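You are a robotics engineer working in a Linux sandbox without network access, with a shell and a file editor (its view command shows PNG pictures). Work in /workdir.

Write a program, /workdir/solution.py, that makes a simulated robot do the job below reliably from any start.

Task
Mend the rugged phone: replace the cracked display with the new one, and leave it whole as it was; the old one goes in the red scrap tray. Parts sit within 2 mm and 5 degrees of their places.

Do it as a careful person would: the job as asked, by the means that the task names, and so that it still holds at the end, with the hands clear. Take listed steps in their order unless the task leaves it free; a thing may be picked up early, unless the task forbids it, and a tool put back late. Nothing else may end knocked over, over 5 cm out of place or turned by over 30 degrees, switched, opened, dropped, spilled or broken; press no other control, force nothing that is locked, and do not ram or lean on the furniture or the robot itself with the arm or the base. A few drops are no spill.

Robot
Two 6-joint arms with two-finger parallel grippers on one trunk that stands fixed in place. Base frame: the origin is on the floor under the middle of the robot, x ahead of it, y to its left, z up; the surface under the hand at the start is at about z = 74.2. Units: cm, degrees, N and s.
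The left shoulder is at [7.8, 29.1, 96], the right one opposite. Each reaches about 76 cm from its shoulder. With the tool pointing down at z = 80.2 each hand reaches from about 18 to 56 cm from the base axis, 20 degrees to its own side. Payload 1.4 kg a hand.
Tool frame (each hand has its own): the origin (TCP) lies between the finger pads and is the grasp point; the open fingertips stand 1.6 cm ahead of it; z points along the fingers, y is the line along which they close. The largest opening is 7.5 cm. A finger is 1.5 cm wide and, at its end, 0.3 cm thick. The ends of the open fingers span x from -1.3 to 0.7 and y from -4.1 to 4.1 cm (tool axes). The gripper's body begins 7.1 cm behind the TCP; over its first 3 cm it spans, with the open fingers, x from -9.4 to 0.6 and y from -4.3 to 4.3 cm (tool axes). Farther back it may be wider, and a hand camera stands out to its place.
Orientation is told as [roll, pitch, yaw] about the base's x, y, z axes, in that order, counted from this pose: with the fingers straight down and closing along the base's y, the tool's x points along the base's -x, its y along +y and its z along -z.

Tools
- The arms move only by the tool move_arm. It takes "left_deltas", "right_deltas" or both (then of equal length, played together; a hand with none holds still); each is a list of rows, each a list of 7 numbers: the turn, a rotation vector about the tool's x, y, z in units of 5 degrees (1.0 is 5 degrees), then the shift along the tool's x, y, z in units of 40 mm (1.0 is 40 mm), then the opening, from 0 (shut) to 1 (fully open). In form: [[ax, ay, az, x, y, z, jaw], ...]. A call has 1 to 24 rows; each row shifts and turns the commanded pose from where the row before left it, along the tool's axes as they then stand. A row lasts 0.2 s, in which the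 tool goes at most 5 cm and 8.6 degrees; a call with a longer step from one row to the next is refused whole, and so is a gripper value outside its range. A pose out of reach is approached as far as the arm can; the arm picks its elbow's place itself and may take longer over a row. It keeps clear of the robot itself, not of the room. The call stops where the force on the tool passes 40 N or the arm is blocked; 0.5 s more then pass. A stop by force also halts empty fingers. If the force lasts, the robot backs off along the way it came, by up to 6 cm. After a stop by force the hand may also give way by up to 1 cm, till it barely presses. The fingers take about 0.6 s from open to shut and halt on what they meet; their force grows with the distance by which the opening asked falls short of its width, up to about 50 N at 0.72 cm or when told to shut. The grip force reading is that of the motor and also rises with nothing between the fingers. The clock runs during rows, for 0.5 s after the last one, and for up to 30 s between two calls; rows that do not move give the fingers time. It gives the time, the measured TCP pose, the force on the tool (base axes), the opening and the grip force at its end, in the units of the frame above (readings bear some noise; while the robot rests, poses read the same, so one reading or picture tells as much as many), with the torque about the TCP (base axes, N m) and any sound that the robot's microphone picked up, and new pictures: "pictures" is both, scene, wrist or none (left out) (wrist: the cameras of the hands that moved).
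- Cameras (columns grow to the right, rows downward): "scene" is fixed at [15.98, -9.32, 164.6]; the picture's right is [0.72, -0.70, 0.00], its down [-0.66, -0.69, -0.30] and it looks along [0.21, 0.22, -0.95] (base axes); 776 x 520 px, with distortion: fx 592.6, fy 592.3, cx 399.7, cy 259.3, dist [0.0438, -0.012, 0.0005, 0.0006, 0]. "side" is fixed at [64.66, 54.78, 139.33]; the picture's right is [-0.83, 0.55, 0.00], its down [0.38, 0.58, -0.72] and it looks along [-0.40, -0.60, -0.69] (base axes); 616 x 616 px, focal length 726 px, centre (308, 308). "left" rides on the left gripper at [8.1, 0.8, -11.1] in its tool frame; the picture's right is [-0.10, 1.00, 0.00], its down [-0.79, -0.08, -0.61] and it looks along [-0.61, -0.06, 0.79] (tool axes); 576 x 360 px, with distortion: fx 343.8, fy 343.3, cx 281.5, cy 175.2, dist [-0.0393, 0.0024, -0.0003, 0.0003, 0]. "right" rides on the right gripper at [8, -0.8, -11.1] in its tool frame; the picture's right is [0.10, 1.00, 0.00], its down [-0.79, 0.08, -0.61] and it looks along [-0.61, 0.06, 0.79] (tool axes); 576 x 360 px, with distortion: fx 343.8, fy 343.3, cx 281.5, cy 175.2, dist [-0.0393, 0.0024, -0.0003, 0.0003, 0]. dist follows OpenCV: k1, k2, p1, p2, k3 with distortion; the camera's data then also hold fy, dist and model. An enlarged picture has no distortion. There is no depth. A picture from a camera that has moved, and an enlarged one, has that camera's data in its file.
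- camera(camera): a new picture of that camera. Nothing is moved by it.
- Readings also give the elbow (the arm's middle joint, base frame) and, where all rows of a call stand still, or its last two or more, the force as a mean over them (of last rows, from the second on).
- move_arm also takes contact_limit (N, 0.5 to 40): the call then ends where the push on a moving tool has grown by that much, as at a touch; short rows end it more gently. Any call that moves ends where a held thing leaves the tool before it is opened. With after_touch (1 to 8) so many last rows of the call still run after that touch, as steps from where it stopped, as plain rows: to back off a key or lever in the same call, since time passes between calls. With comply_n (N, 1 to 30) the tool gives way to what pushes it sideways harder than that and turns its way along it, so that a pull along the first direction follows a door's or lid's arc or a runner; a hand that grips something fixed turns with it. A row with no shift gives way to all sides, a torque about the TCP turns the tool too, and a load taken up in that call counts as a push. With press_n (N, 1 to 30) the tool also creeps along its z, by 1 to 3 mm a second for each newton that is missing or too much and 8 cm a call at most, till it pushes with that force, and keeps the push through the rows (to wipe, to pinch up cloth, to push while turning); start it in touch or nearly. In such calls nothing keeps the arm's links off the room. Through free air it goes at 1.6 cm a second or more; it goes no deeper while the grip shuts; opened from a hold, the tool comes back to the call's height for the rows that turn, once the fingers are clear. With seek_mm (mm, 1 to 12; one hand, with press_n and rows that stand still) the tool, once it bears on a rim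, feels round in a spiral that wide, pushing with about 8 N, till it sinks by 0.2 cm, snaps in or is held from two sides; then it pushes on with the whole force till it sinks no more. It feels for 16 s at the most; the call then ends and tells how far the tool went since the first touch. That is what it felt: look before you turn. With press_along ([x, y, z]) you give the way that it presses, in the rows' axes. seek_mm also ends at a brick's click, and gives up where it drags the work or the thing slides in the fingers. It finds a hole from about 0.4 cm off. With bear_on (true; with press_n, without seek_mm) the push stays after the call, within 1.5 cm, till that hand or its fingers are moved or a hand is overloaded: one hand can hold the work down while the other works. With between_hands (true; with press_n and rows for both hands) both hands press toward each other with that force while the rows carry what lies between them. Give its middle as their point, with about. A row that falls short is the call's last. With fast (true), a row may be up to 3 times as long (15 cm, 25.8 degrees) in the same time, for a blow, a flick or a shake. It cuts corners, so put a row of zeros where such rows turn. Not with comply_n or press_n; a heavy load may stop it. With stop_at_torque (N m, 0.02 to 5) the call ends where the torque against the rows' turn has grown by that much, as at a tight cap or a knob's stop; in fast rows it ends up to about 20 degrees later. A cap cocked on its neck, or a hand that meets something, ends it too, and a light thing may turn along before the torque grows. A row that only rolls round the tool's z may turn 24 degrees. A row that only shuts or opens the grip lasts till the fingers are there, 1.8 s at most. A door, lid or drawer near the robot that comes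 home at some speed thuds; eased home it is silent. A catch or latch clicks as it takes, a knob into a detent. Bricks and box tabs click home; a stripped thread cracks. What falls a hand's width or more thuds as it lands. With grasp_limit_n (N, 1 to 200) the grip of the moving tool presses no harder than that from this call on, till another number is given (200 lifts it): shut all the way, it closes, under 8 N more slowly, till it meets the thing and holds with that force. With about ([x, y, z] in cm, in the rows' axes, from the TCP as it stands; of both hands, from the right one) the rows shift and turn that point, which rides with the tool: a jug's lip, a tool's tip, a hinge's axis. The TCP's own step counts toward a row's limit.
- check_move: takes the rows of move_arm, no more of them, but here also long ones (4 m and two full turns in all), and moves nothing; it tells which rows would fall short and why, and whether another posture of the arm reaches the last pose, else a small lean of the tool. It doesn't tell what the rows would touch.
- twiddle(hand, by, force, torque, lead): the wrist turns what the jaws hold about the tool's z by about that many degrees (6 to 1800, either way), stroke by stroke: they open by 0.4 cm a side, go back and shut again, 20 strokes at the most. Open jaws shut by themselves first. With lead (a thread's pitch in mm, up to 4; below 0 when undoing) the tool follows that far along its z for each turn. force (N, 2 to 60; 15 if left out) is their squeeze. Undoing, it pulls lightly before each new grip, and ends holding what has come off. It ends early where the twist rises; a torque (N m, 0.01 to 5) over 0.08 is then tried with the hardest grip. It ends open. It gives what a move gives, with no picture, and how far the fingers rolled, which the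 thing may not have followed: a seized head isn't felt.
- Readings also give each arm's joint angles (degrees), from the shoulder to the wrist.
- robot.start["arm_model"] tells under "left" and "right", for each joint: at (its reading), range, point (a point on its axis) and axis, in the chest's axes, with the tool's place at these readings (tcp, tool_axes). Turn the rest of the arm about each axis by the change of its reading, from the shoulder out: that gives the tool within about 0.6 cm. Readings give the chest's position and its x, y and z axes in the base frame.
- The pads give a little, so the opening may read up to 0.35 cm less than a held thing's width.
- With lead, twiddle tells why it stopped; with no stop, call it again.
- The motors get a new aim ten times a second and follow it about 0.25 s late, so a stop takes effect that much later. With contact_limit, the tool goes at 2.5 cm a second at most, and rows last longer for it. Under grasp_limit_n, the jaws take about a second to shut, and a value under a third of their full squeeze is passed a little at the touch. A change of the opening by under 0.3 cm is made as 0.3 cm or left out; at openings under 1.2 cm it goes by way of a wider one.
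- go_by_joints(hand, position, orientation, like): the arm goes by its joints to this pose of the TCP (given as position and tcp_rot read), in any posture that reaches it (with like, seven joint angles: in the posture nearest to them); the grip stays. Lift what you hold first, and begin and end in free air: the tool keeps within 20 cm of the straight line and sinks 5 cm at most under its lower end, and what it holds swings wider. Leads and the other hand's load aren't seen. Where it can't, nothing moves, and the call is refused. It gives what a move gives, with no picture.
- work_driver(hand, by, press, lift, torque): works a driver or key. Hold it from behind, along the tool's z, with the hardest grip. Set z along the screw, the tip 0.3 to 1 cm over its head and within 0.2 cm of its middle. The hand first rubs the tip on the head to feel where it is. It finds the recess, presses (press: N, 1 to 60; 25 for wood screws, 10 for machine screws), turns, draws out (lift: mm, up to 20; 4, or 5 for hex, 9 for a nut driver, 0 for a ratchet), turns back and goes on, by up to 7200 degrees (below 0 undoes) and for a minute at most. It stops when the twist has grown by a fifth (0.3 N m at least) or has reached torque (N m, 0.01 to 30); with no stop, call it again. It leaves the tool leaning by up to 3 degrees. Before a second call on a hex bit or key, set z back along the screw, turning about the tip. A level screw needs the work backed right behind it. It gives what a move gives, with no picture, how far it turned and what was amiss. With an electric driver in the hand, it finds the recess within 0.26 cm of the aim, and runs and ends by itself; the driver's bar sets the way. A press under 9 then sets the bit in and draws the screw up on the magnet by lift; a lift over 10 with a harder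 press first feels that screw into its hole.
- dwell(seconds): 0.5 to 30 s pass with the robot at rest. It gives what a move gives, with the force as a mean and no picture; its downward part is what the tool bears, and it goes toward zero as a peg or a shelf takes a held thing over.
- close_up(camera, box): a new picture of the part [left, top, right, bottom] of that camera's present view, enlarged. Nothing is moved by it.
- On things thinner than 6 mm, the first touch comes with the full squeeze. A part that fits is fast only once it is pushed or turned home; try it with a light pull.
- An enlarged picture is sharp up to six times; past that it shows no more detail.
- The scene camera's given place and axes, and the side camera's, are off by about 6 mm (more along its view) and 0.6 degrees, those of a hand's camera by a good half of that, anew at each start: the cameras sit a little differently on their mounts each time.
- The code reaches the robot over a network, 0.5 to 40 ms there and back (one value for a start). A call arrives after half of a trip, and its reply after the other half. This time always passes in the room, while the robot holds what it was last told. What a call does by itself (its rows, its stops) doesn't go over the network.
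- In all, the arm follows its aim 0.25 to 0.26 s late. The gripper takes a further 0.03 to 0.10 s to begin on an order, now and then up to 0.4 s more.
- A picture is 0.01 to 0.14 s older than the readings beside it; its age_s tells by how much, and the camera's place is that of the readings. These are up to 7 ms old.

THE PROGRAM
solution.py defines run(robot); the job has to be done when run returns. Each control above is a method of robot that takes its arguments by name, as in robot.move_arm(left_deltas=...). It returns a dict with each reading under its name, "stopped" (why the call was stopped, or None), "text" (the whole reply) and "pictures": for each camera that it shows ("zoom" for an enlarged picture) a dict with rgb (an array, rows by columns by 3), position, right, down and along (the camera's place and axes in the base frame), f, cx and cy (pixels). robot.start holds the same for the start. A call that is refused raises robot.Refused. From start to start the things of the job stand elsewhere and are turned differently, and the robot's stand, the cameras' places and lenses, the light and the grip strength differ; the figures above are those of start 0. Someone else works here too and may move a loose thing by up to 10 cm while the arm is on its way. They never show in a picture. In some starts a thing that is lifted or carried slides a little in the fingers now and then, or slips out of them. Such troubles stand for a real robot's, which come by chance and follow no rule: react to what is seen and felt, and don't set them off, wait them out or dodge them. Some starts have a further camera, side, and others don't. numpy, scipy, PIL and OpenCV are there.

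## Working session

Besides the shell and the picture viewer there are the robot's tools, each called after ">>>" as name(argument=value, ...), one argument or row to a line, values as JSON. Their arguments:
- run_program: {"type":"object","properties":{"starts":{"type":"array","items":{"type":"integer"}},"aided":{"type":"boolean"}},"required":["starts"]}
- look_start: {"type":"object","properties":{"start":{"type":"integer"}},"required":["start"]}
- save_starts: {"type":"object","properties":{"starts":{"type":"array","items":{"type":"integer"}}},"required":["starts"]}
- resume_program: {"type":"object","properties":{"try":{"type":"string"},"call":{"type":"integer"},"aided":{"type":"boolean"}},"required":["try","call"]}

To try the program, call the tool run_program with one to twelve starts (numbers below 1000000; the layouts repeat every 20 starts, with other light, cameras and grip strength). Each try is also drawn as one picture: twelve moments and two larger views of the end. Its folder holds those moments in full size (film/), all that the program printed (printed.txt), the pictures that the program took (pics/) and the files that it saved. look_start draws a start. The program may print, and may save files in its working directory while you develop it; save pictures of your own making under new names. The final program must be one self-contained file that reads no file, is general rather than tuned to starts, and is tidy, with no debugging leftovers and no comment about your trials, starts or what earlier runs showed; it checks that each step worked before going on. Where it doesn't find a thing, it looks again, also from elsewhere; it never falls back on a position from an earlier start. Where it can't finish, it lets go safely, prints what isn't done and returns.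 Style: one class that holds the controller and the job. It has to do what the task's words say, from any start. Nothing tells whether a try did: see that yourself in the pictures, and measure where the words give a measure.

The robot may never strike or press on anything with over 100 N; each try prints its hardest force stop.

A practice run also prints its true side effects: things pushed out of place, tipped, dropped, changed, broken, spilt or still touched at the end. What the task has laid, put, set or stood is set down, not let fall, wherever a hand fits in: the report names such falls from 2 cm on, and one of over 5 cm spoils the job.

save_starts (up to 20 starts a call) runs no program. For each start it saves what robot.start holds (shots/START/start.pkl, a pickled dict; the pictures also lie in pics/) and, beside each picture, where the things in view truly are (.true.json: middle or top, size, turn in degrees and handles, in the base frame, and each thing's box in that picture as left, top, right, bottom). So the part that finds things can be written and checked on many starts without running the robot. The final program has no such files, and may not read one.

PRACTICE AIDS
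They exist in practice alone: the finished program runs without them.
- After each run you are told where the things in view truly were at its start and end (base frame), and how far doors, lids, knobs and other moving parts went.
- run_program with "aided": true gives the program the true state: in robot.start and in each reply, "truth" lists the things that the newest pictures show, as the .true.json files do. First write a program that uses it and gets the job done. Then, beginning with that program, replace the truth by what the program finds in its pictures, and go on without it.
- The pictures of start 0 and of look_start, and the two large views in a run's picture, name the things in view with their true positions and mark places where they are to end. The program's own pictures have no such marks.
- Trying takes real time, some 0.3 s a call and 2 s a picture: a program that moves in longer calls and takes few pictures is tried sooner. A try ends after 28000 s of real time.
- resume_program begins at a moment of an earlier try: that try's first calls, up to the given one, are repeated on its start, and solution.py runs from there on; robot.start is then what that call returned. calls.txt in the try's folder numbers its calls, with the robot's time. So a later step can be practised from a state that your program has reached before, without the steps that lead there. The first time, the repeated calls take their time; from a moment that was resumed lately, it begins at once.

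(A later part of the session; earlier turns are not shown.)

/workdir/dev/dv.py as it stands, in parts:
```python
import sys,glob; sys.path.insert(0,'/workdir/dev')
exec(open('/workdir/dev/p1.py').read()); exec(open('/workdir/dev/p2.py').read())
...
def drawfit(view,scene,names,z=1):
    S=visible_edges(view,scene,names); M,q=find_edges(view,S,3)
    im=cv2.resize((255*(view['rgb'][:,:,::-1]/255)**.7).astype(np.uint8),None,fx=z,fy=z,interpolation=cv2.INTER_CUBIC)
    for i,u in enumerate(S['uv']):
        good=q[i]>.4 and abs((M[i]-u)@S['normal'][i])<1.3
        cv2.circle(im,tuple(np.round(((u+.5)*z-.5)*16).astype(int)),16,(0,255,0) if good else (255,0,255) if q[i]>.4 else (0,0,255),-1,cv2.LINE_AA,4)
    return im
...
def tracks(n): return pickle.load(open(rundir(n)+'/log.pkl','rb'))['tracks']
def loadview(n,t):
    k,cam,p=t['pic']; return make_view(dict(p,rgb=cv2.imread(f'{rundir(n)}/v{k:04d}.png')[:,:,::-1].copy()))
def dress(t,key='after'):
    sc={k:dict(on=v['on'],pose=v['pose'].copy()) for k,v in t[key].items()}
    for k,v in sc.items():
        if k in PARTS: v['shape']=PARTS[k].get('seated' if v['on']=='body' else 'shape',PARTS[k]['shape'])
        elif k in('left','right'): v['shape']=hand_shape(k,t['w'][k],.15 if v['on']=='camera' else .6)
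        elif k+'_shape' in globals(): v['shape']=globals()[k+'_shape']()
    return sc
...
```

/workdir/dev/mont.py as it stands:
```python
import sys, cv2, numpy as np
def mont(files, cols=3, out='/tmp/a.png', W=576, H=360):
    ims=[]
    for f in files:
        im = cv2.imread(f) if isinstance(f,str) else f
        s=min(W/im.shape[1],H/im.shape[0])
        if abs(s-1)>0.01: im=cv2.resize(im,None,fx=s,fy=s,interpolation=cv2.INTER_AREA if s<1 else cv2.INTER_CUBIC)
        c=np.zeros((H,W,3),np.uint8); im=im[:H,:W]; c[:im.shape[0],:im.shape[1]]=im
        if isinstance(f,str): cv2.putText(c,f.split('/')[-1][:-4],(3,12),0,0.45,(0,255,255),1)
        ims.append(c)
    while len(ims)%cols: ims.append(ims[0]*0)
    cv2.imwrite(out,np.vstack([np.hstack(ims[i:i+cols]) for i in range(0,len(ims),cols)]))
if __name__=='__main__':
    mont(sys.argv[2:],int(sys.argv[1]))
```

View /tmp/a.png

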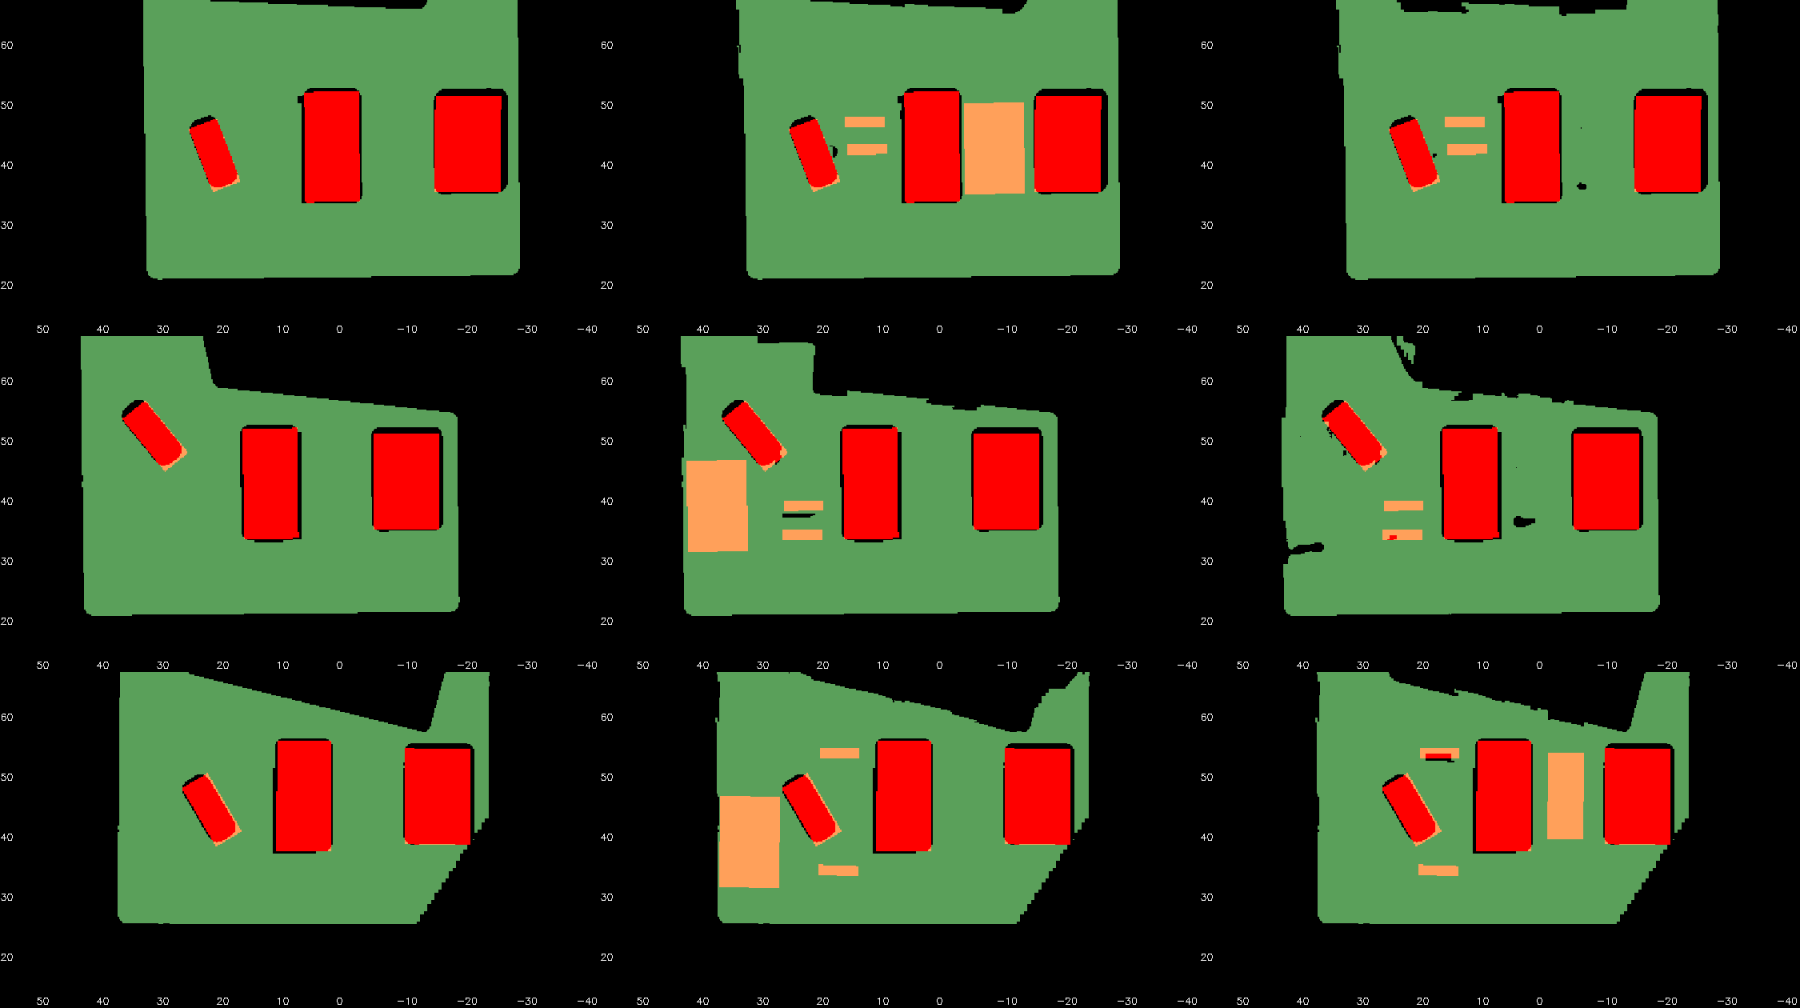

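```bash
cd /workdir; ls runs/041_start22/ | grep v02[0-3]; ls runs/041_start31 | grep 'v01[4-6]'; sed -n '/=====  bezel/,$p' runs/041_start27/dev.txt | cut -c1-180 | grep -v CHECK | sed -n 14,150p
```

```text
v0203.png
v0207.png
v0212.png
v0216.png
v0221.png
v0225.png
v0230.png
v0237.png
v0143.png
v0147.png
v0152.png
v0156.png
v0160.png
v0165.png
[135]   hold_down tip [2.61 0.69 2.83] want [2.67 0.63 2.95] F [0.4, -0.9, 3.7]
[140]    see l fixt:175/0.96 body:160/0.88 near:44/0.73 far:39/0.51 crac:33/0.67 slack[-0.15 -0.04 -0.11  0.24 -0.55 -0.09]
[161] TROUBLE in park there is no room for the bezel
[180]    see l beze:440/0.95 bezel[ 0.05 -0.07  0.07 -0.38  0.74 -0.04]
[180]   lay bezel [47.4  -5.   74.2  -0.21] -> [47.31 -5.01 74.27 -0.42]
[180] =====  near bracket t=245
[185]    see l fixt:152/0.97 body:222/0.98 near:53/0.98 crac:23/0.91 slack[0.11 0.07 0.18 0.16 0.68 0.47] near [-0.02 -0.01 -0.02  0.05 -0.03 -0.15]
[185]    see l near:53/0.98
[187]    see l fixt:133/0.98 body:150/0.96 near:53/0.98 crac:23/0.91 slack[ 0.1  -0.08  0.03  0.13 -0.23  0.22] near [ 0.   -0.01 -0.   -0.02 -0.03  0.09]
[187]    see l near:53/0.98
[191]    see l fixt:130/0.98 body:127/0.98 near:53/0.96 crac:24/0.88 slack[-0.02  0.01 -0.01 -0.03 -0.2  -0.  ] near [ 0.02 -0.   -0.03 -0.01 -0.01  0.13]
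[191]    see l near:52/0.94
[193]   grip w=4.28
[193]   grasp near bracket w=4.28 lean 0 held [-0.03 -0.   -0.13  0.   -0.02  0.  ]
[206]    see l near:110/1.00 near [ 0.1   0.05 -0.16  0.01 -0.02 -0.09]
[206]   lay near bracket [38.4  26.2  74.2  -0.21] -> [38.45 26.27 74.04 -0.45]
[206] =====  far bracket t=273
[210]    see l fixt:105/0.95 body:146/0.98 far:81/0.95 crac:28/0.18 slack[-0.18  0.12 -0.01 -0.4  -0.08 -0.38] far b[ 0.04  0.01 -0.01  0.   -0.14  0.04]
[210]    see l far:81/0.95
[212]    see l fixt:98/0.98 body:169/0.99 far:79/0.96 crac:30/0.27 slack[-0.06  0.11  0.06  0.09  0.08 -0.13] far b[ 0.   -0.   -0.01  0.03 -0.11 -0.09]
[212]    see l far:79/0.97
[219]    see l fixt:75/1.00 body:146/0.97 far:78/0.99 crac:31/0.29 slack[-0.06 -0.05 -0.07 -0.02 -0.1  -0.07] far b[-0.   -0.   -0.    0.01 -0.12  0.01]
[219]    see l far:78/0.97
[222]   grip w=4.75
[230]    see l fixt:86/1.00 body:153/0.98 far:80/1.00 crac:30/0.40 slack[-0.08 -0.08 -0.08  0.14 -0.06 -0.05] far b[ 0.02 -0.   -0.01 -0.02 -0.13  0.12]
[230]    see l far:81/1.00
[234]   grip w=4.28
[234]   grasp far bracket w=4.28 lean 25 held [ 0.11  0.   -0.04  0.23 -0.34  0.  ]
[247]    see l far:110/0.98 far b[ 0.02  0.02 -0.13  0.01 -0.13 -1.32]
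[247]   lay far bracket [52.8  28.6  74.2  -0.21] -> [52.78 28.62 74.07 -1.51]
[247] ===== scrap cracked display t=315
[254]    see r fixt:183/0.92 body:487/0.85 crac:69/0.55 slack[-0.36  0.71 -0.59 -2.47 -3.12 -0.01] crack[0.02 0.04 0.01 0.08 0.05 0.03]
[254]    see r crac:79/0.51
[256]    see r fixt:184/0.88 body:369/0.97 crac:67/0.49 slack[-0.15  0.08 -0.22 -0.12 -0.17  0.17] crack[ 0.05 -0.01  0.01  0.05  0.12  0.08]
[256]    see r crac:55/0.36
[256]    see r crac:68/0.62 crack[-0.06 -0.12  0.05  0.89  0.04 -1.2 ]
[256] TROUBLE in expect the cracked display was not where it had been
[262]    see r fixt:166/0.95 body:455/0.88 crac:53/0.60 slack[ 0.11 -0.09  0.1  -0.01  0.11  0.05] crack[-0.05  0.02  0.    0.04 -0.1  -0.08]
[262]    see r crac:71/0.62
[264]    see r fixt:169/0.92 body:417/0.89 crac:50/0.80 slack[ 0.02 -0.02  0.08  0.1   0.15 -0.02] crack[-0.01 -0.01  0.    0.04 -0.09  0.15]
[264]    see r crac:66/0.77
[268]    see r fixt:176/0.86 body:359/0.95 crac:63/0.78 slack[-0.04  0.04 -0.01 -0.07 -0.17  0.05] crack[ 0.01 -0.01 -0.    0.   -0.03  0.03]
[268]    see r crac:50/0.70
[270]   grip w=4.9
[270]   grasp cracked display w=4.9 lean 20 held [ 0.03  0.   -0.01 -0.03 -0.23 -0.  ]
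[275]    see r tray:95/0.95 tray[ 1.   -1.39 -0.13 -0.15 -0.6   0.03]
[283]    see r crac:161/0.88 crack[ 0.25 -0.08  0.07 -1.63 -0.67 -0.06]
[283]   lay cracked display [ 48.18 -18.37  74.47  -0.19] -> [ 48.23 -18.48  74.54  -0.34]
[286] =====  new display t=364
[290]    see l new:161/0.98 new d[-0.02  0.21 -0.42  0.22  0.46 -0.24]
[292]    see l new:141/0.97 new d[ 0.05  0.1  -0.05  0.08  0.23  0.22]
[298]    see l new:124/0.94 new d[ 0.05 -0.05  0.07 -0.03 -0.01 -0.08]
[300]   grip w=4.9
[300]   grasp new display w=4.9 lean 5 held [ 0.07  0.    0.01  0.04  0.29 -0.  ]
[302]    see l new:84/0.90 new d[ 0.02 -0.02  0.01  0.06 -0.03 -0.49]
[302]   measure_hold new display [-2.95 -0.03  2.17]
[306]    see l fixt:127/0.95 body:206/0.95 slack[ 0.21 -0.11  0.22  0.08  0.13  0.36]
[309]    see l fixt:127/0.95 body:201/0.97 slack[ 0.05  0.03 -0.01  0.14  0.24  0.04]
[309]   align new display [0. 0.]
[310]   lower new display [-0.05  0.06 -0.1   0.06  0.01 -0.11]
[311]    see l fixt:122/0.98 body:202/0.98 slack[ 0.03  0.02  0.03  0.02 -0.17  0.05]
[311]   sits new display True [ 0.01  0.03 -0.08  0.07  0.18 -0.02]
[315]    see l fixt:162/0.97 body:343/0.97 new:50/0.96 slack[-0.14 -0.06 -0.18  0.03  0.2  -0.03] new d[-0.1   0.02 -0.04  0.04 -0.09  0.06]
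[315]    see l new:49/0.96
[315]   sits new display True [-0.03  0.01  0.    0.08 -0.04  0.09]
[315] =====  far bracket t=392
[320]    see l far:110/0.98 far b[ 0.08  0.18 -0.13  0.02 -0.13  0.65]
[322]    see l far:110/0.98 far b[-0.01 -0.06  0.02  0.02 -0.13 -0.31]
[331]    see l far:110/0.96 far b[ 0.02 -0.02  0.01  0.   -0.04 -0.09]
[337]   grip w=4.28
[337]   grasp far bracket w=4.28 lean 25 held [ 0.31 -0.   -0.18  0.05 -0.13  0.  ]
[339]    see l far:92/0.96 far b[ 0.07  0.    0.06  0.29 -0.37 -0.06]
[339]   measure_hold far bracket [0.11 0.   2.08]
[342]    see l fixt:100/0.96 body:211/0.99 new:8/1.00 slack[ 0.02  0.09  0.08 -0.22 -0.46 -0.26]
[355]    see l fixt:93/0.92 body:189/0.98 new:8/0.38 slack[ 0.03  0.07 -0.09  0.09  0.09 -0.05]
[360]    see l fixt:95/0.95 body:187/0.98 new:8/0.38 slack[-0.09  0.02 -0.06 -0.03 -0.09 -0.12]
[360]   align far bracket [0. 0.]
[361]   lower far bracket [-0.17  0.07 -0.01 -0.07  0.52 -0.16]
[362]    see l fixt:91/0.99 body:122/0.98 new:4/0.25 slack[ 0.06  0.05  0.22 -0.14  0.29  0.13]
[362]   sits far bracket False [-0.19  0.02  0.22 -0.26  0.23 -0.1 ]
[369]    see l fixt:94/0.88 body:184/0.98 new:8/0.25 slack[ 0.18 -0.06 -0.36  0.11 -0.25 -0.14]
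[382]    see l fixt:95/0.91 body:178/0.98 new:8/0.12 slack[-0.05  0.06  0.14  0.06  0.08  0.04]
[385]    see l fixt:100/0.93 body:197/0.86 new:8/0.12 slack[ 0.2  -0.03  0.    0.    0.01  0.02]
[389]    see l fixt:94/0.91 body:174/0.97 new:8/0.25 slack[ 0.16 -0.02 -0.3   0.1  -0.07 -0.04]
[402]    see l fixt:98/0.97 body:172/0.94 new:8/0.25 slack[-0.03  0.08  0.15 -0.03  0.07  0.04]
[402]   align far bracket [0. 0.]
[403]   lower far bracket [-0.23 -0.01  0.16 -0.97  0.94  0.07]
[404]    see l fixt:95/0.97 body:125/0.99 new:4/0.50 slack[-0.04 -0.    0.17 -0.15  0.06  0.07]
[404]   sits far bracket False [-0.33 -0.02  0.3  -1.13  0.88  0.05]
[408]    see l fixt:100/0.95 body:184/0.97 new:8/0.25 slack[ 0.1  -0.1  -0.19  0.25  0.02 -0.14]
[421]    see l fixt:100/0.93 body:140/1.00 new:9/0.33 slack[-0.28  0.05  0.12 -0.04 -0.17  0.04]
[424]    see l fixt:103/0.96 body:157/0.96 new:8/0.62 slack[-0.27 -0.01  0.21 -0.16  0.11  0.02]
[428]    see l fixt:94/0.98 body:190/0.92 new:8/0.12 slack[-0.14 -0.02 -0.01  0.12 -0.08 -0.11]
[431]    see l fixt:89/0.92 body:191/0.86 new:8/0.12 slack[ 0.43 -0.02 -0.25 -0.09  0.11  0.13]
[431]   align far bracket [-0.07  0.  ]
[432]   lower far bracket [ 0.4   0.04  0.2  -0.15 -0.26  0.08]
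[433]    see l fixt:94/0.98 body:141/0.97 new:9/0.22 slack[-0.29  0.03  0.3  -0.06  0.08 -0.03]
[433]   sits far bracket False [ 0.01  0.    0.36 -0.19 -0.34  0.04]
[436]    see l fixt:95/0.97 body:149/0.97 new:8/0.50 slack[-0.14  0.02 -0.11 -0.11 -0.19 -0.02]
[436]   align far bracket [0.07 0.  ]
[437]   lower far bracket [-0.05 -0.06  0.13 -0.01  0.22 -0.12]
[438]    see l fixt:94/0.97 body:134/0.98 new:9/0.44 slack[ 0.2  -0.05  0.09 -0.02  0.14  0.09]
[438]   sits far bracket False [ 0.1  -0.01  0.3  -0.07  0.08 -0.02]
[445]    see l fixt:95/0.97 body:187/0.98 new:8/0.50 slack[-0.13  0.04 -0.01  0.08 -0.09 -0.08]
[448]    see l fixt:94/0.97 body:188/0.98 new:8/0.50 slack[ 0.06  0.05  0.04 -0.09  0.15  0.  ]
[448]   align far bracket [0.   0.06]
[449]   lower far bracket [-0.02  0.08  0.2   0.09  0.11  0.04]
[450]    see l fixt:91/0.98 body:127/0.98 new:6/0.67 slack[ 0.03 -0.   -0.01 -0.04  0.05  0.03]
[450]   sits far bracket False [0.01 0.09 0.2  0.05 0.07 0.05]
[453]    see l fixt:90/0.90 body:191/0.86 new:8/0.12 slack[ 0.39 -0.1  -0.21  0.09 -0.05  0.16]
[466]    see l fixt:91/0.95 body:180/0.98 new:8/0.12 slack[ 0.02 -0.01 -0.12  0.12 -0.07 -0.13]
[479]    see l fixt:91/0.97 body:127/1.00 new:3/0.00 slack[-0.07  0.05  0.13 -0.13  0.05  0.09]
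[491]    see l fixt:95/0.89 body:188/0.98 new:8/0.38 slack[-0.2  -0.03 -0.01  0.22 -0.11 -0.2 ]
[495]    see l fixt:94/0.95 body:184/0.98 new:8/0.38 slack[-0.12  0.02  0.05  0.04 -0.07 -0.01]
[495]   align far bracket [ 0.   -0.06]
[496]   lower far bracket [-0.23 -0.    0.11 -0.09  0.19  0.32]
[497]    see l fixt:91/0.99 body:120/0.98 new:4/0.25 slack[-0.03  0.03  0.13 -0.19  0.08  0.1 ]
[497]   sits far bracket False [-0.32 -0.05  0.22 -0.3   0.11  0.32]
[499]    see l fixt:94/0.96 body:187/0.98 new:8/0.38 slack[-0.11  0.03 -0.22  0.   -0.17 -0.12]
[512]    see l fixt:92/0.97 body:200/0.90 new:8/0.50 slack[ 0.03 -0.11  0.03  0.13 -0.    0.11]
[512]   align far bracket [-0.14  0.  ]
[513]   lower far bracket [-0.27  0.15  0.02  0.42  0.37  0.15]
[514]    see l fixt:92/0.98 body:128/0.97 new:4/0.50 slack[ 0.08  0.04  0.19 -0.16  0.23  0.09]
[514]   sits far bracket False [-0.27  0.1   0.23  0.24  0.13  0.16]
[521]    see l fixt:91/0.92 body:189/0.86 new:8/0.00 slack[ 0.28  0.05 -0.25 -0.05  0.02 -0.16]
[526]    see l fixt:91/0.92 body:193/0.87 new:8/0.12 slack[ 0.01 -0.08 -0.   -0.   -0.1   0.18]
[538]    see l fixt:94/0.93 body:186/0.98 new:8/0.25 slack[-0.07 -0.04 -0.07  0.09 -0.13 -0.04]
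[538]   align far bracket [0.14 0.  ]
[539]   lower far bracket [-0.02  0.13 -0.02  0.17  0.54  0.07]
[540]    see l fixt:91/0.97 body:123/1.00 new:5/0.20 slack[-0.    0.03  0.25 -0.09  0.17  0.06]
[540]   sits far bracket False [-0.12  0.09  0.21  0.07  0.36  0.07]
[540] TROUBLE in fit the far bracket does not go into its seat
[546]    see l far:92/0.99 far b[-0.02  0.    0.02 -0.17 -0.4   0.01]
[546]   measure_hold far bracket [0.12 0.   2.05]
[550]    see l fixt:94/0.98 body:213/0.99 new:8/1.00 slack[-0.25 -0.02  0.07  0.09 -0.   -0.03]
[554]    see l fixt:95/0.98 body:153/0.98 new:8/0.50 slack[-0.09  0.13 -0.05 -0.16  0.01 -0.18]
[560]    see l fixt:91/0.92 body:191/0.87 new:8/0.12 slack[ 0.39 -0.01 -0.18  0.01  0.06 -0.01]
```

```bash
cd /workdir; rm -f /tmp/a.png; python3 dev/dv.py 41:27 1 3 342 360 362 382 385 389 428 431 453
```

```text
(no output)
```

View /tmp/a.png

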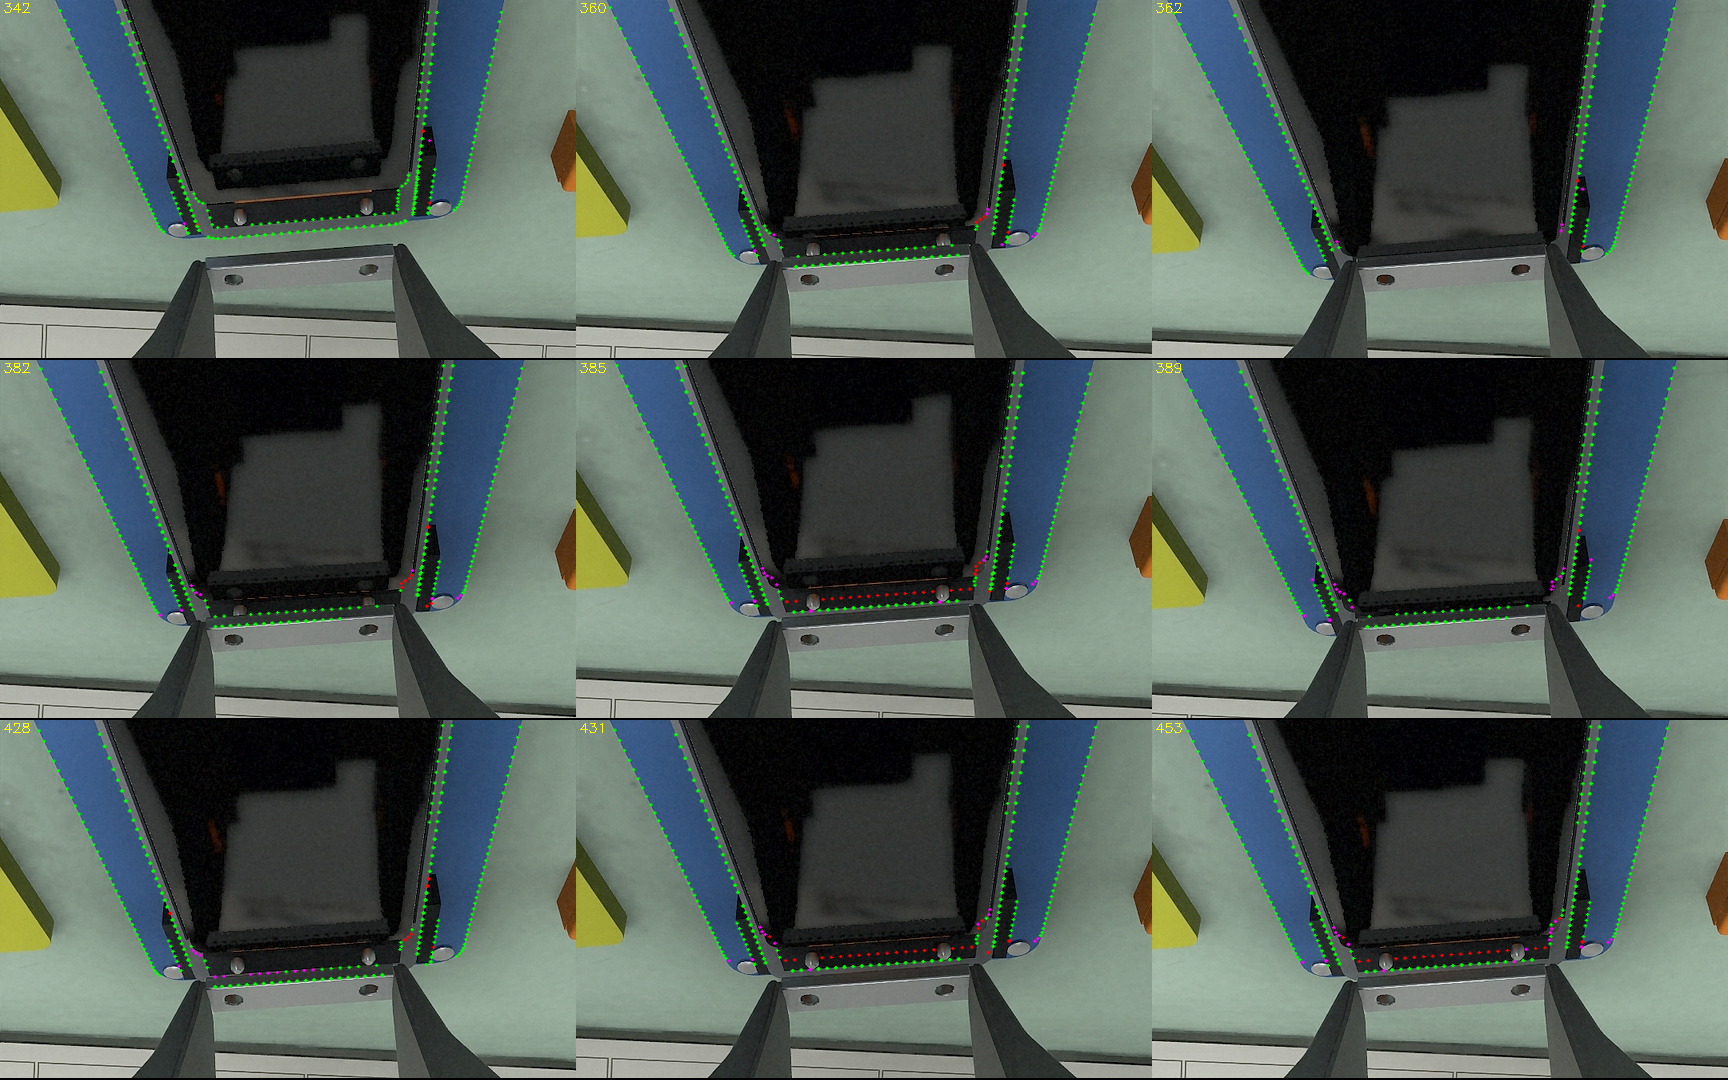

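```bash
cd /workdir; sed -n '/^\[560\]/,$p' runs/041_start27/dev.txt | cut -c1-170 | grep -v "CHECK\|align" | awk '!/see l fixt.*slack[^]]*\]$/' | head -150
```

```text
[573]   lower far bracket [-0.16  0.08  0.23  0.44  0.03  0.07]
[574]   sits far bracket False [-0.14  0.08  0.26  0.52 -0.05  0.01]
[584]   lower far bracket [-0.12  0.07 -0.05  0.31  0.21  0.22]
[585]   sits far bracket False [-0.19  0.04  0.23  0.18  0.03  0.22]
[605]   lower far bracket [-0.18  0.03  0.06  0.46  0.02  0.08]
[606]   sits far bracket False [-0.06  0.01  0.24  0.34 -0.15  0.09]
[624]   lower far bracket [-0.01  0.07 -0.33  0.56  0.1   0.23]
[625]   sits far bracket True [ 0.08  0.03 -0.1   0.38 -0.19  0.22]
[629]    see l fixt:107/0.98 body:155/0.97 far:82/0.84 new:43/0.19 slack[-0.17 -0.04 -0.21  0.2  -0.56 -0.09] far b[-0.05  0.03 -0.02 -0.05 -0.15  0.18]
[629]    see l far:83/0.82
[629]   sits far bracket True [ 0.08  0.03 -0.03  0.25 -0.47  0.35]
[629] =====  near bracket t=668
[633]    see l near:110/1.00 near [-0.31 -0.15 -0.41 -0.    0.01 -0.4 ]
[635]    see l near:110/1.00 near [-0.03 -0.03 -0.    0.   -0.02 -0.15]
[644]    see l near:110/1.00 near [ 0.04  0.01  0.02  0.   -0.01 -0.07]
[647]   grip w=4.28
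[647]   grasp near bracket w=4.28 lean 0 held [ 0.08 -0.   -0.12  0.    0.16 -0.  ]
[649]    see l near:91/0.99 near [ 0.06  0.    0.02  0.21 -0.05 -0.1 ]
[649]   measure_hold near bracket [-0.2  0.   1.8]
[659]   lower near bracket [-0.07  0.01 -0.01 -0.11  0.28 -0.17]
[660]   sits near bracket True [-0.01 -0.02  0.13 -0.21  0.18 -0.11]
[664]    see l fixt:143/0.98 body:199/0.97 near:75/0.84 new:23/1.00 slack[-0.1  -0.04 -0.22  0.16 -0.26  0.01] near [-0.23  0.02 -0.04  0.    0.01  0.07]
[664]    see l near:77/0.87
[664]   sits near bracket False [-0.18 -0.04  0.2  -0.31  0.04 -0.1 ]
[664] TROUBLE in check_seat the near bracket does not sit in its seat
[670]    see l fixt:138/0.97 body:209/0.97 near:78/0.83 new:23/1.00 slack[ 0.09 -0.03  0.21 -0.13  0.16  0.18] near [-0.01  0.   -0.02  0.02  0.03 -0.05]
[670]    see l near:78/0.82
[672]    see l fixt:125/0.98 body:150/0.97 near:78/0.83 new:23/1.00 slack[ 0.02 -0.01 -0.    0.1   0.21  0.02] near [-0.01 -0.   -0.01  0.02  0.01  0.03]
[672]    see l near:78/0.83
[682]    see l fixt:117/0.99 body:108/0.94 near:78/0.79 new:24/1.00 slack[-0.07  0.   -0.18  0.15 -0.06 -0.  ] near [ 0.01 -0.   -0.02  0.02  0.01 -0.01]
[682]    see l near:78/0.78
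[686]   grip w=4.28
[686]   grasp near bracket w=4.28 lean 0 held [0.01 0.   0.11 0.01 0.01 0.  ]
[690]    see l near:90/0.86 near [ 0.   -0.01 -0.02  0.    0.15  0.02]
[690]   measure_hold near bracket [-0.07 -0.01  1.61]
[704]   lower near bracket [-0.03  0.02  0.35 -0.35 -0.06  0.15]
[705]   sits near bracket False [ 0.06  0.    0.5  -0.35 -0.12  0.15]
[708]   lower near bracket [-0.03  0.08  0.26 -0.1  -0.04  0.06]
[709]   sits near bracket False [ 0.08  0.    0.5  -0.26 -0.25  0.11]
[721]   lower near bracket [-0.14  0.03  0.3  -0.36  0.33  0.06]
[722]   sits near bracket False [-0.02  0.01  0.49 -0.36  0.07  0.09]
[731]   lower near bracket [ 0.03  0.02  0.29  0.57 -0.2  -0.08]
[732]   sits near bracket False [ 0.12 -0.04  0.5   0.46 -0.22 -0.07]
[739]   lower near bracket [ 0.03  0.13  0.38  0.47 -0.71 -0.12]
[740]   sits near bracket False [ 0.09  0.09  0.5   0.47 -0.74 -0.13]
[746]   lower near bracket [ 0.01 -0.12  0.37 -0.15 -0.36  0.15]
[747]   sits near bracket False [ 0.08 -0.15  0.49 -0.24 -0.5   0.1 ]
[753]   lower near bracket [-0.23  0.05  0.14  0.24  0.23  0.04]
[754]   sits near bracket False [-0.19  0.04  0.18  0.35  0.44  0.16]
[759]   lower near bracket [ 0.09  0.08  0.36  0.49 -0.64  0.02]
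[760]   sits near bracket False [ 0.17  0.03  0.5   0.36 -0.8   0.02]
[760] TROUBLE in fit the near bracket does not go into its seat
[766]    see l near:90/0.89 near [ 0.03 -0.   -0.02 -0.11  0.12  0.06]
[766]   measure_hold near bracket [-0.1  -0.01  1.63]
[775]   lower near bracket [-0.04 -0.06  0.32 -0.34 -0.16 -0.43]
[776]   sits near bracket False [ 0.03 -0.1   0.46 -0.44 -0.27 -0.38]
[779]   lower near bracket [-0.11  0.04  0.24 -0.02 -0.21  0.18]
[780]   sits near bracket False [ 0.02 -0.04  0.46 -0.14 -0.35  0.27]
[788]   lower near bracket [-0.23  0.14  0.07  0.33  0.26  0.04]
[789]   sits near bracket True [-0.16  0.04  0.16  0.23  0.09  0.17]
[793]    see l fixt:146/0.97 body:210/0.97 near:78/0.82 new:23/1.00 slack[-0.07 -0.04 -0.22  0.07 -0.11 -0.11] near [-0.1   0.05 -0.03  0.02  0.01 -0.06]
[793]    see l near:78/0.82
[793]   sits near bracket False [-0.2   0.05  0.21  0.15  0.04  0.09]
[793] TROUBLE in check_seat the near bracket does not sit in its seat
[799]    see l fixt:143/0.97 body:208/0.97 near:82/0.83 new:23/1.00 slack[-0.04  0.08  0.21 -0.06  0.25  0.04] near [-0.   -0.02 -0.01  0.04  0.02 -0.05]
[799]    see l near:82/0.80
[801]    see l fixt:124/0.98 body:164/0.98 near:78/0.81 new:24/1.00 slack[ 0.    0.01  0.01  0.    0.07 -0.02] near [-0.    0.05 -0.01 -0.02  0.03  0.26]
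[801]    see l near:78/0.81
[810]    see l fixt:120/0.98 body:113/0.96 near:78/0.76 new:24/1.00 slack[-0.02 -0.04 -0.12  0.09 -0.12  0.09] near [-0.    0.   -0.01  0.04  0.02 -0.05]
[810]    see l near:78/0.76
[814]   grip w=4.28
[814]   grasp near bracket w=4.28 lean 0 held [-0.01  0.    0.01 -0.19  0.18 -0.  ]
[818]    see l near:90/0.92 near [ 0.02 -0.01 -0.03  0.06  0.14  0.01]
[818]   measure_hold near bracket [-0.06 -0.01  1.72]
[825]   lower near bracket [ 0.03  0.03  0.38 -0.08  0.05 -0.31]
[826]   sits near bracket False [ 0.07  0.    0.46 -0.08 -0.11 -0.36]
[829]   lower near bracket [-0.22  0.12 -0.06  0.3   0.59  0.18]
[830]   sits near bracket True [-0.17  0.04  0.13  0.09  0.34  0.24]
[834]    see l fixt:145/0.97 body:210/0.98 near:78/0.81 new:23/1.00 slack[-0.02 -0.02 -0.19  0.18  0.05 -0.05] near [-0.04  0.06 -0.02  0.01  0.01 -0.08]
[834]    see l near:78/0.82
[834]   sits near bracket True [-0.2   0.08  0.2  -0.02  0.32  0.16]
[834] =====  bezel t=858
[839]    see l beze:441/1.00 bezel[ 0.2   0.31 -0.14  0.35 -0.46  0.43]
[841]    see l beze:443/0.99 bezel[ 0.02 -0.04 -0.    0.02 -0.07 -0.02]
[849]    see l beze:405/0.95 bezel[-0.05 -0.12  0.03 -0.1  -0.04  0.13]
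[851]   grip w=5.9
[851]   grasp bezel w=5.9 lean 20 held [-0.04  0.   -0.06 -0.12  0.14  0.  ]
[853]    see l beze:328/1.00 bezel[ 0.02  0.    0.11 -0.   -0.18 -0.01]
[853]   measure_hold bezel [-3.42  0.    3.15]
[874]   lower bezel [-0.13  0.01 -0.06  0.06  0.66 -0.08]
[875]   sits bezel True [-0.04 -0.02  0.11  0.18  0.32 -0.02]
[879]    see l fixt:198/1.00 body:18/0.72 beze:410/1.00 far:14/0.79 new:4/0.50 slack[-0.21 -0.07 -0.15  0.15 -0.38 -0.08] bezel[-0.08  0.04 -0.08 -0.02 -0.24 -0.  ]
[879]    see l beze:411/1.00
[879]   sits bezel True [-0.05 -0.02  0.14  0.07 -0.03 -0.03]
[891] HEARD snap
[892]   press bezel True [-0.05 -0.02  0.14  0.07 -0.03 -0.03]
[894]    see l beze:273/0.99
[894]   sits bezel True [-0. -0. -0. -0.  0.  0.]
[894] =====  orange bumper t=917
[899]    see l oran:82/0.99 orang[-0.08 -0.11 -0.16  0.01 -0.04 -0.66]
[901]    see l oran:83/0.99 orang[ 0.01 -0.01  0.04  0.02 -0.2  -0.09]
[909]    see l oran:76/0.96 orang[-0.05  0.04  0.18  0.   -0.07 -0.06]
[912]   grip w=6.34
[912]   grasp orange bumper w=6.34 lean 25 held [-0.06  0.   -0.06  0.33 -0.26 -0.  ]
[914]    see l oran:62/0.84 orang[-0.01 -0.    0.05 -0.22 -0.77  0.04]
[914]   measure_hold orange bumper [ 0.61 -0.    2.11]
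[919]   grip w=6.52
[928]   lower orange bumper [ 0.06  0.06  0.64  0.67 -0.05  0.01]
[935] HEARD snap
[936]   press orange bumper True [-0.21 -0.09  0.01  0.15 -0.16 -0.07]
[940]    see l oran:71/0.25
[940]    see l oran:71/0.99 orang[ 0.12  0.   -0.   -0.13  0.01  0.34]
[940]   sits orange bumper True [ 0.12  0.   -0.   -0.13  0.01  0.34]
[940] =====  grey bumper t=965
[944]    see l grey:75/0.12 grey [-0.14  0.18 -0.09 -0.   -0.    1.34]
[948]    see s grey:74/0.58 grey [ 0.09  0.1  -0.24 -0.13  0.03 -0.02]
[948]   seek grey bumper [35.08 21.82 74.17 -0.02]
[948] TROUBLE in expect the grey bumper was not where it had been
[953]    see l grey:75/0.92 grey [-0.33  0.26 -0.31  0.01 -0.   -0.56]
[955]    see l grey:75/0.93 grey [-0.02  0.04 -0.05  0.    0.01  0.35]
[960]    see l grey:68/0.94 grey [-0.   -0.03  0.04 -0.    0.   -0.15]
[962]   grip w=6.34
[962]   grasp grey bumper w=6.34 lean 0 held [-0.14  0.    0.01 -0.07  0.06 -0.  ]
[964]    see l grey:55/0.87 grey [ 0.02  0.    0.01  0.21  0.01 -0.04]
[964]   measure_hold grey bumper [0.17 0.   2.03]
[968]   grip w=6.52
[974]   lower grey bumper [-0.24  0.11  0.72  0.25  0.44  0.07]
[981] HEARD snap
[982]   press grey bumper True [ 0.1  -0.04 -0.03  0.23  0.02  0.04]
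[986]    see l grey:75/1.00
[986]   sits grey bumper True [ 0. -0. -0.  0.  0. -0.]
[986] ===== withdraw t=1016
```

```bash
cd /workdir; rm -f /tmp/a.png; python3 dev/dv.py 41:27 2 2 185 664 649 690 709 834
```

```text
(no output)
```

View /tmp/a.png

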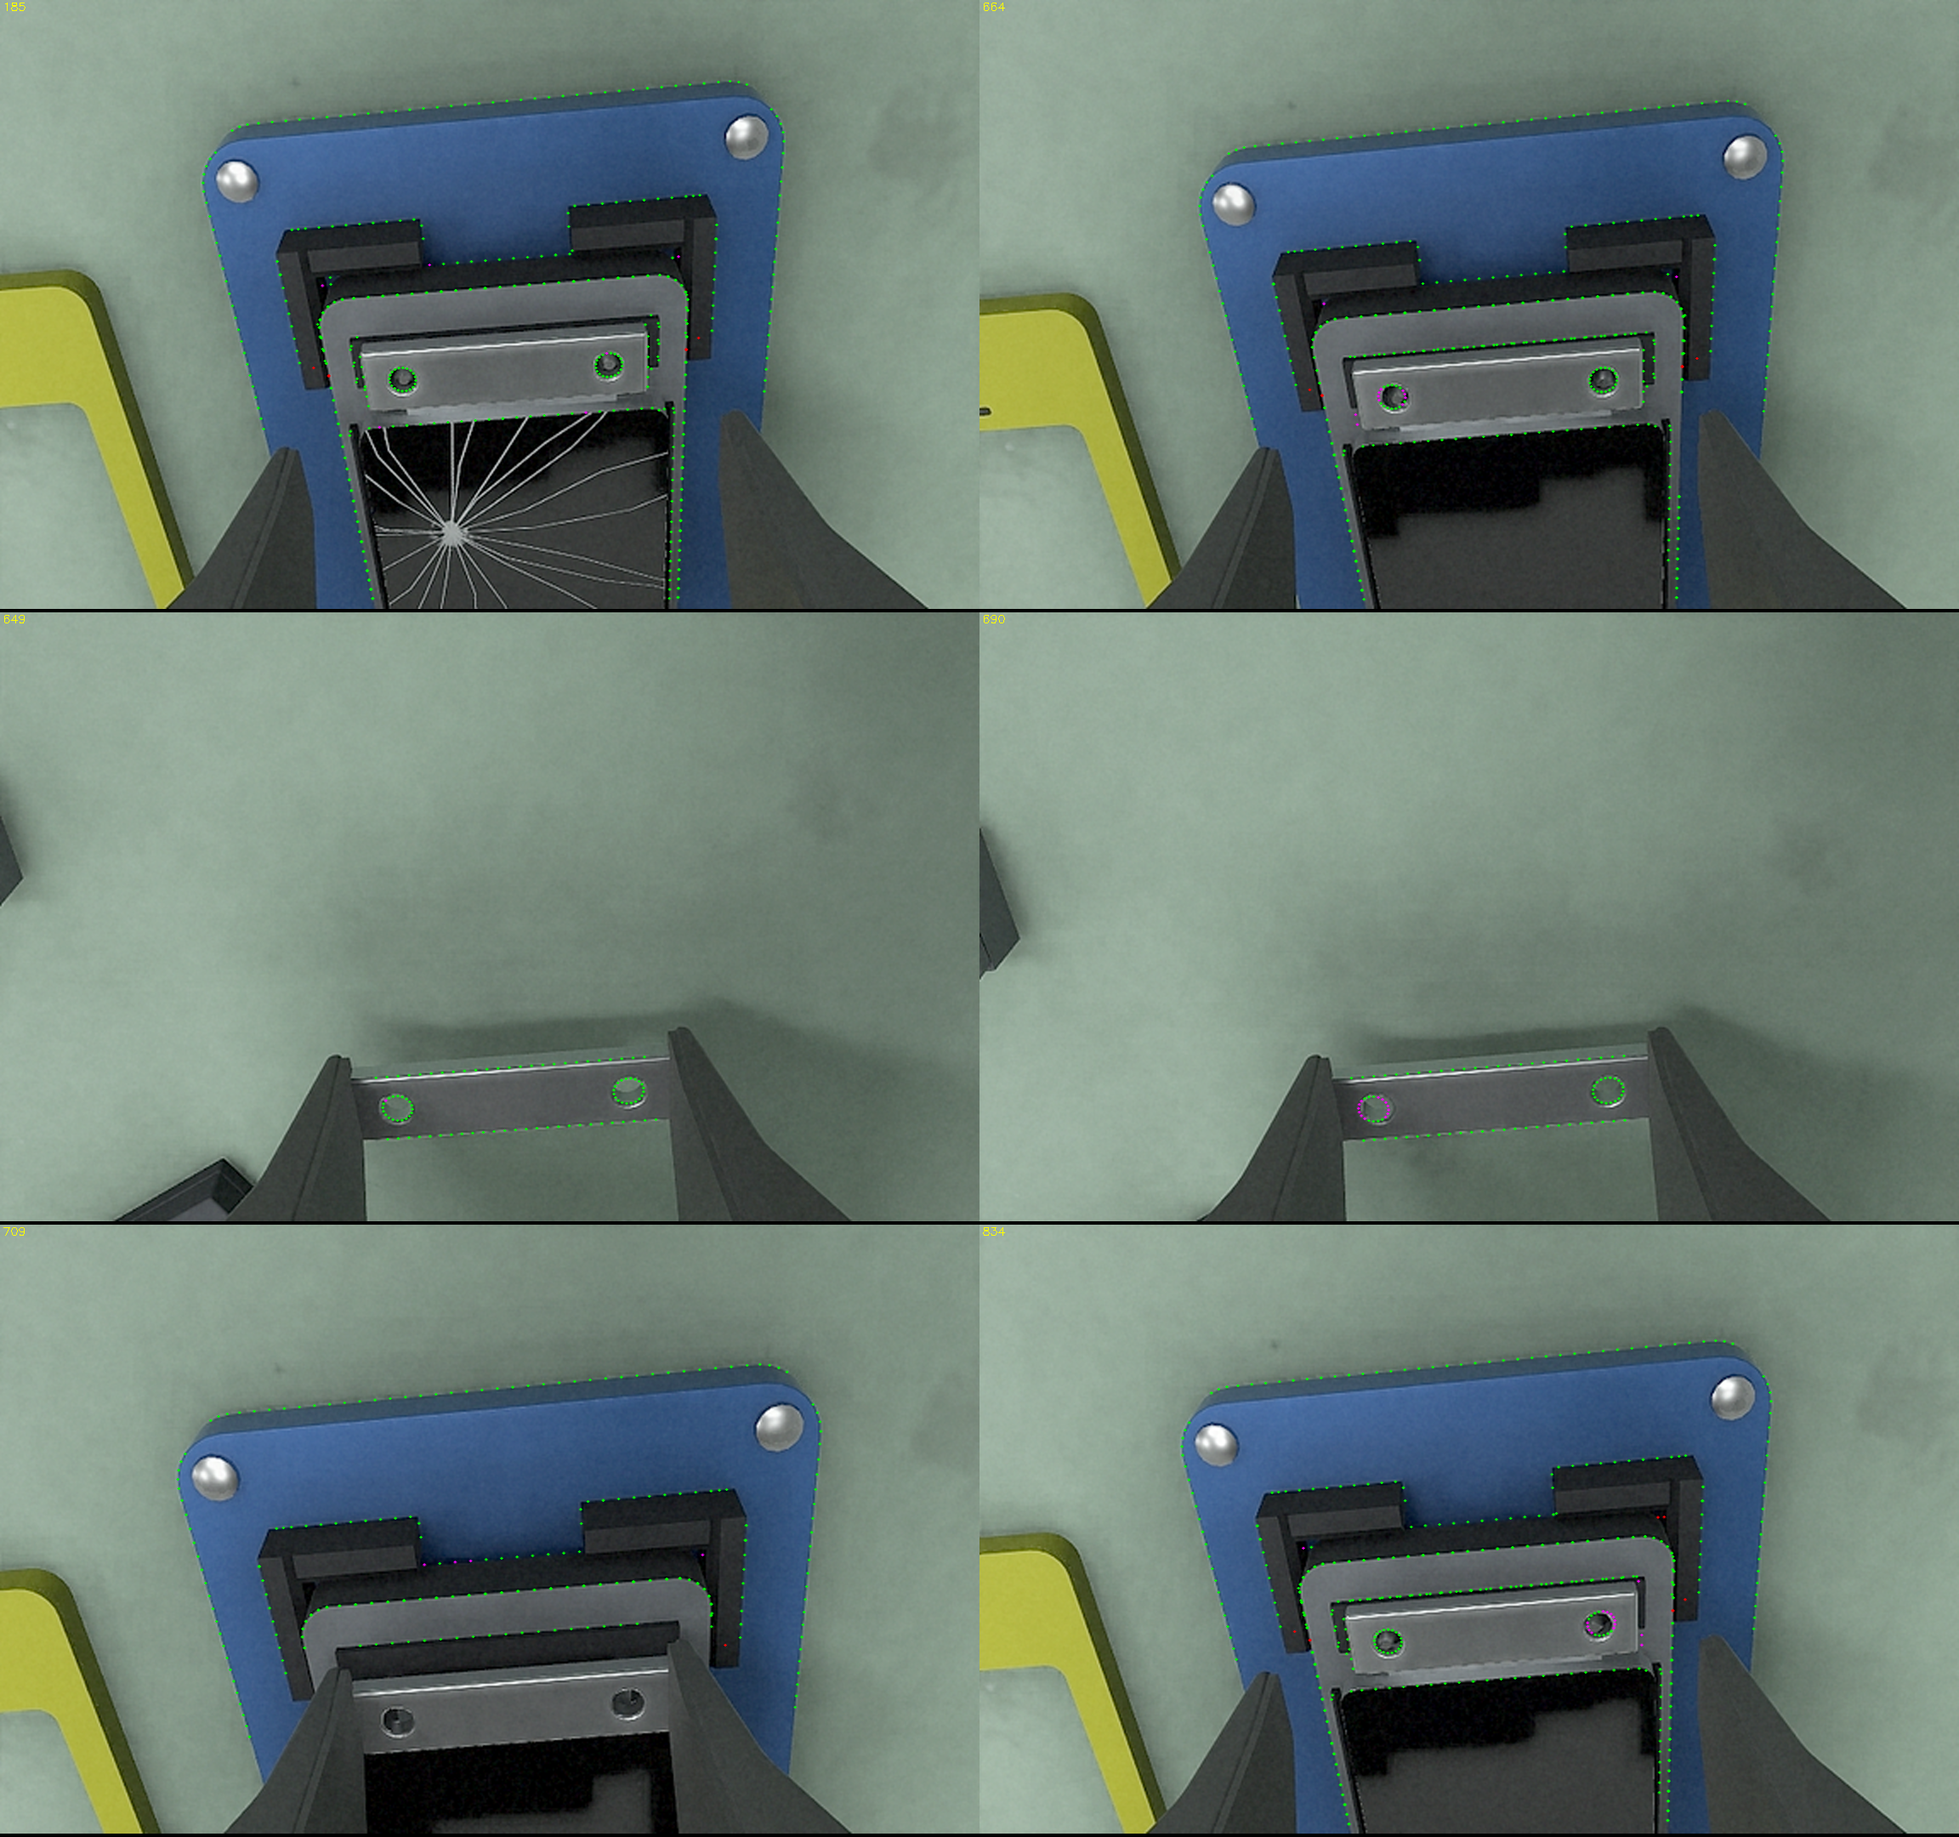

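```bash
cd /workdir; rm -f /tmp/a.png; python3 - <<'EOF'
import sys; sys.path.insert(0,'/workdir/dev')
from dv import *
ims=['runs/041_start22/v0203.png','runs/041_start31/v0147.png']
for r,cs in(('41:22',(68,70,96,187,189)),('41:27',(256,944,953,940))):
    T=tracks(r)
    for c in cs:
        ts=[t for t in T if t['pic'][0]==c]; t=ts[0]
        im=drawfit(loadview(r,t),dress(t),t['names'],1); cv2.putText(im,f'{r} {c}',(3,12),0,.45,(0,255,255),1); ims.append(im)
mont(ims,3,W=576,H=360)
EOF
```

```text
(no output)
```

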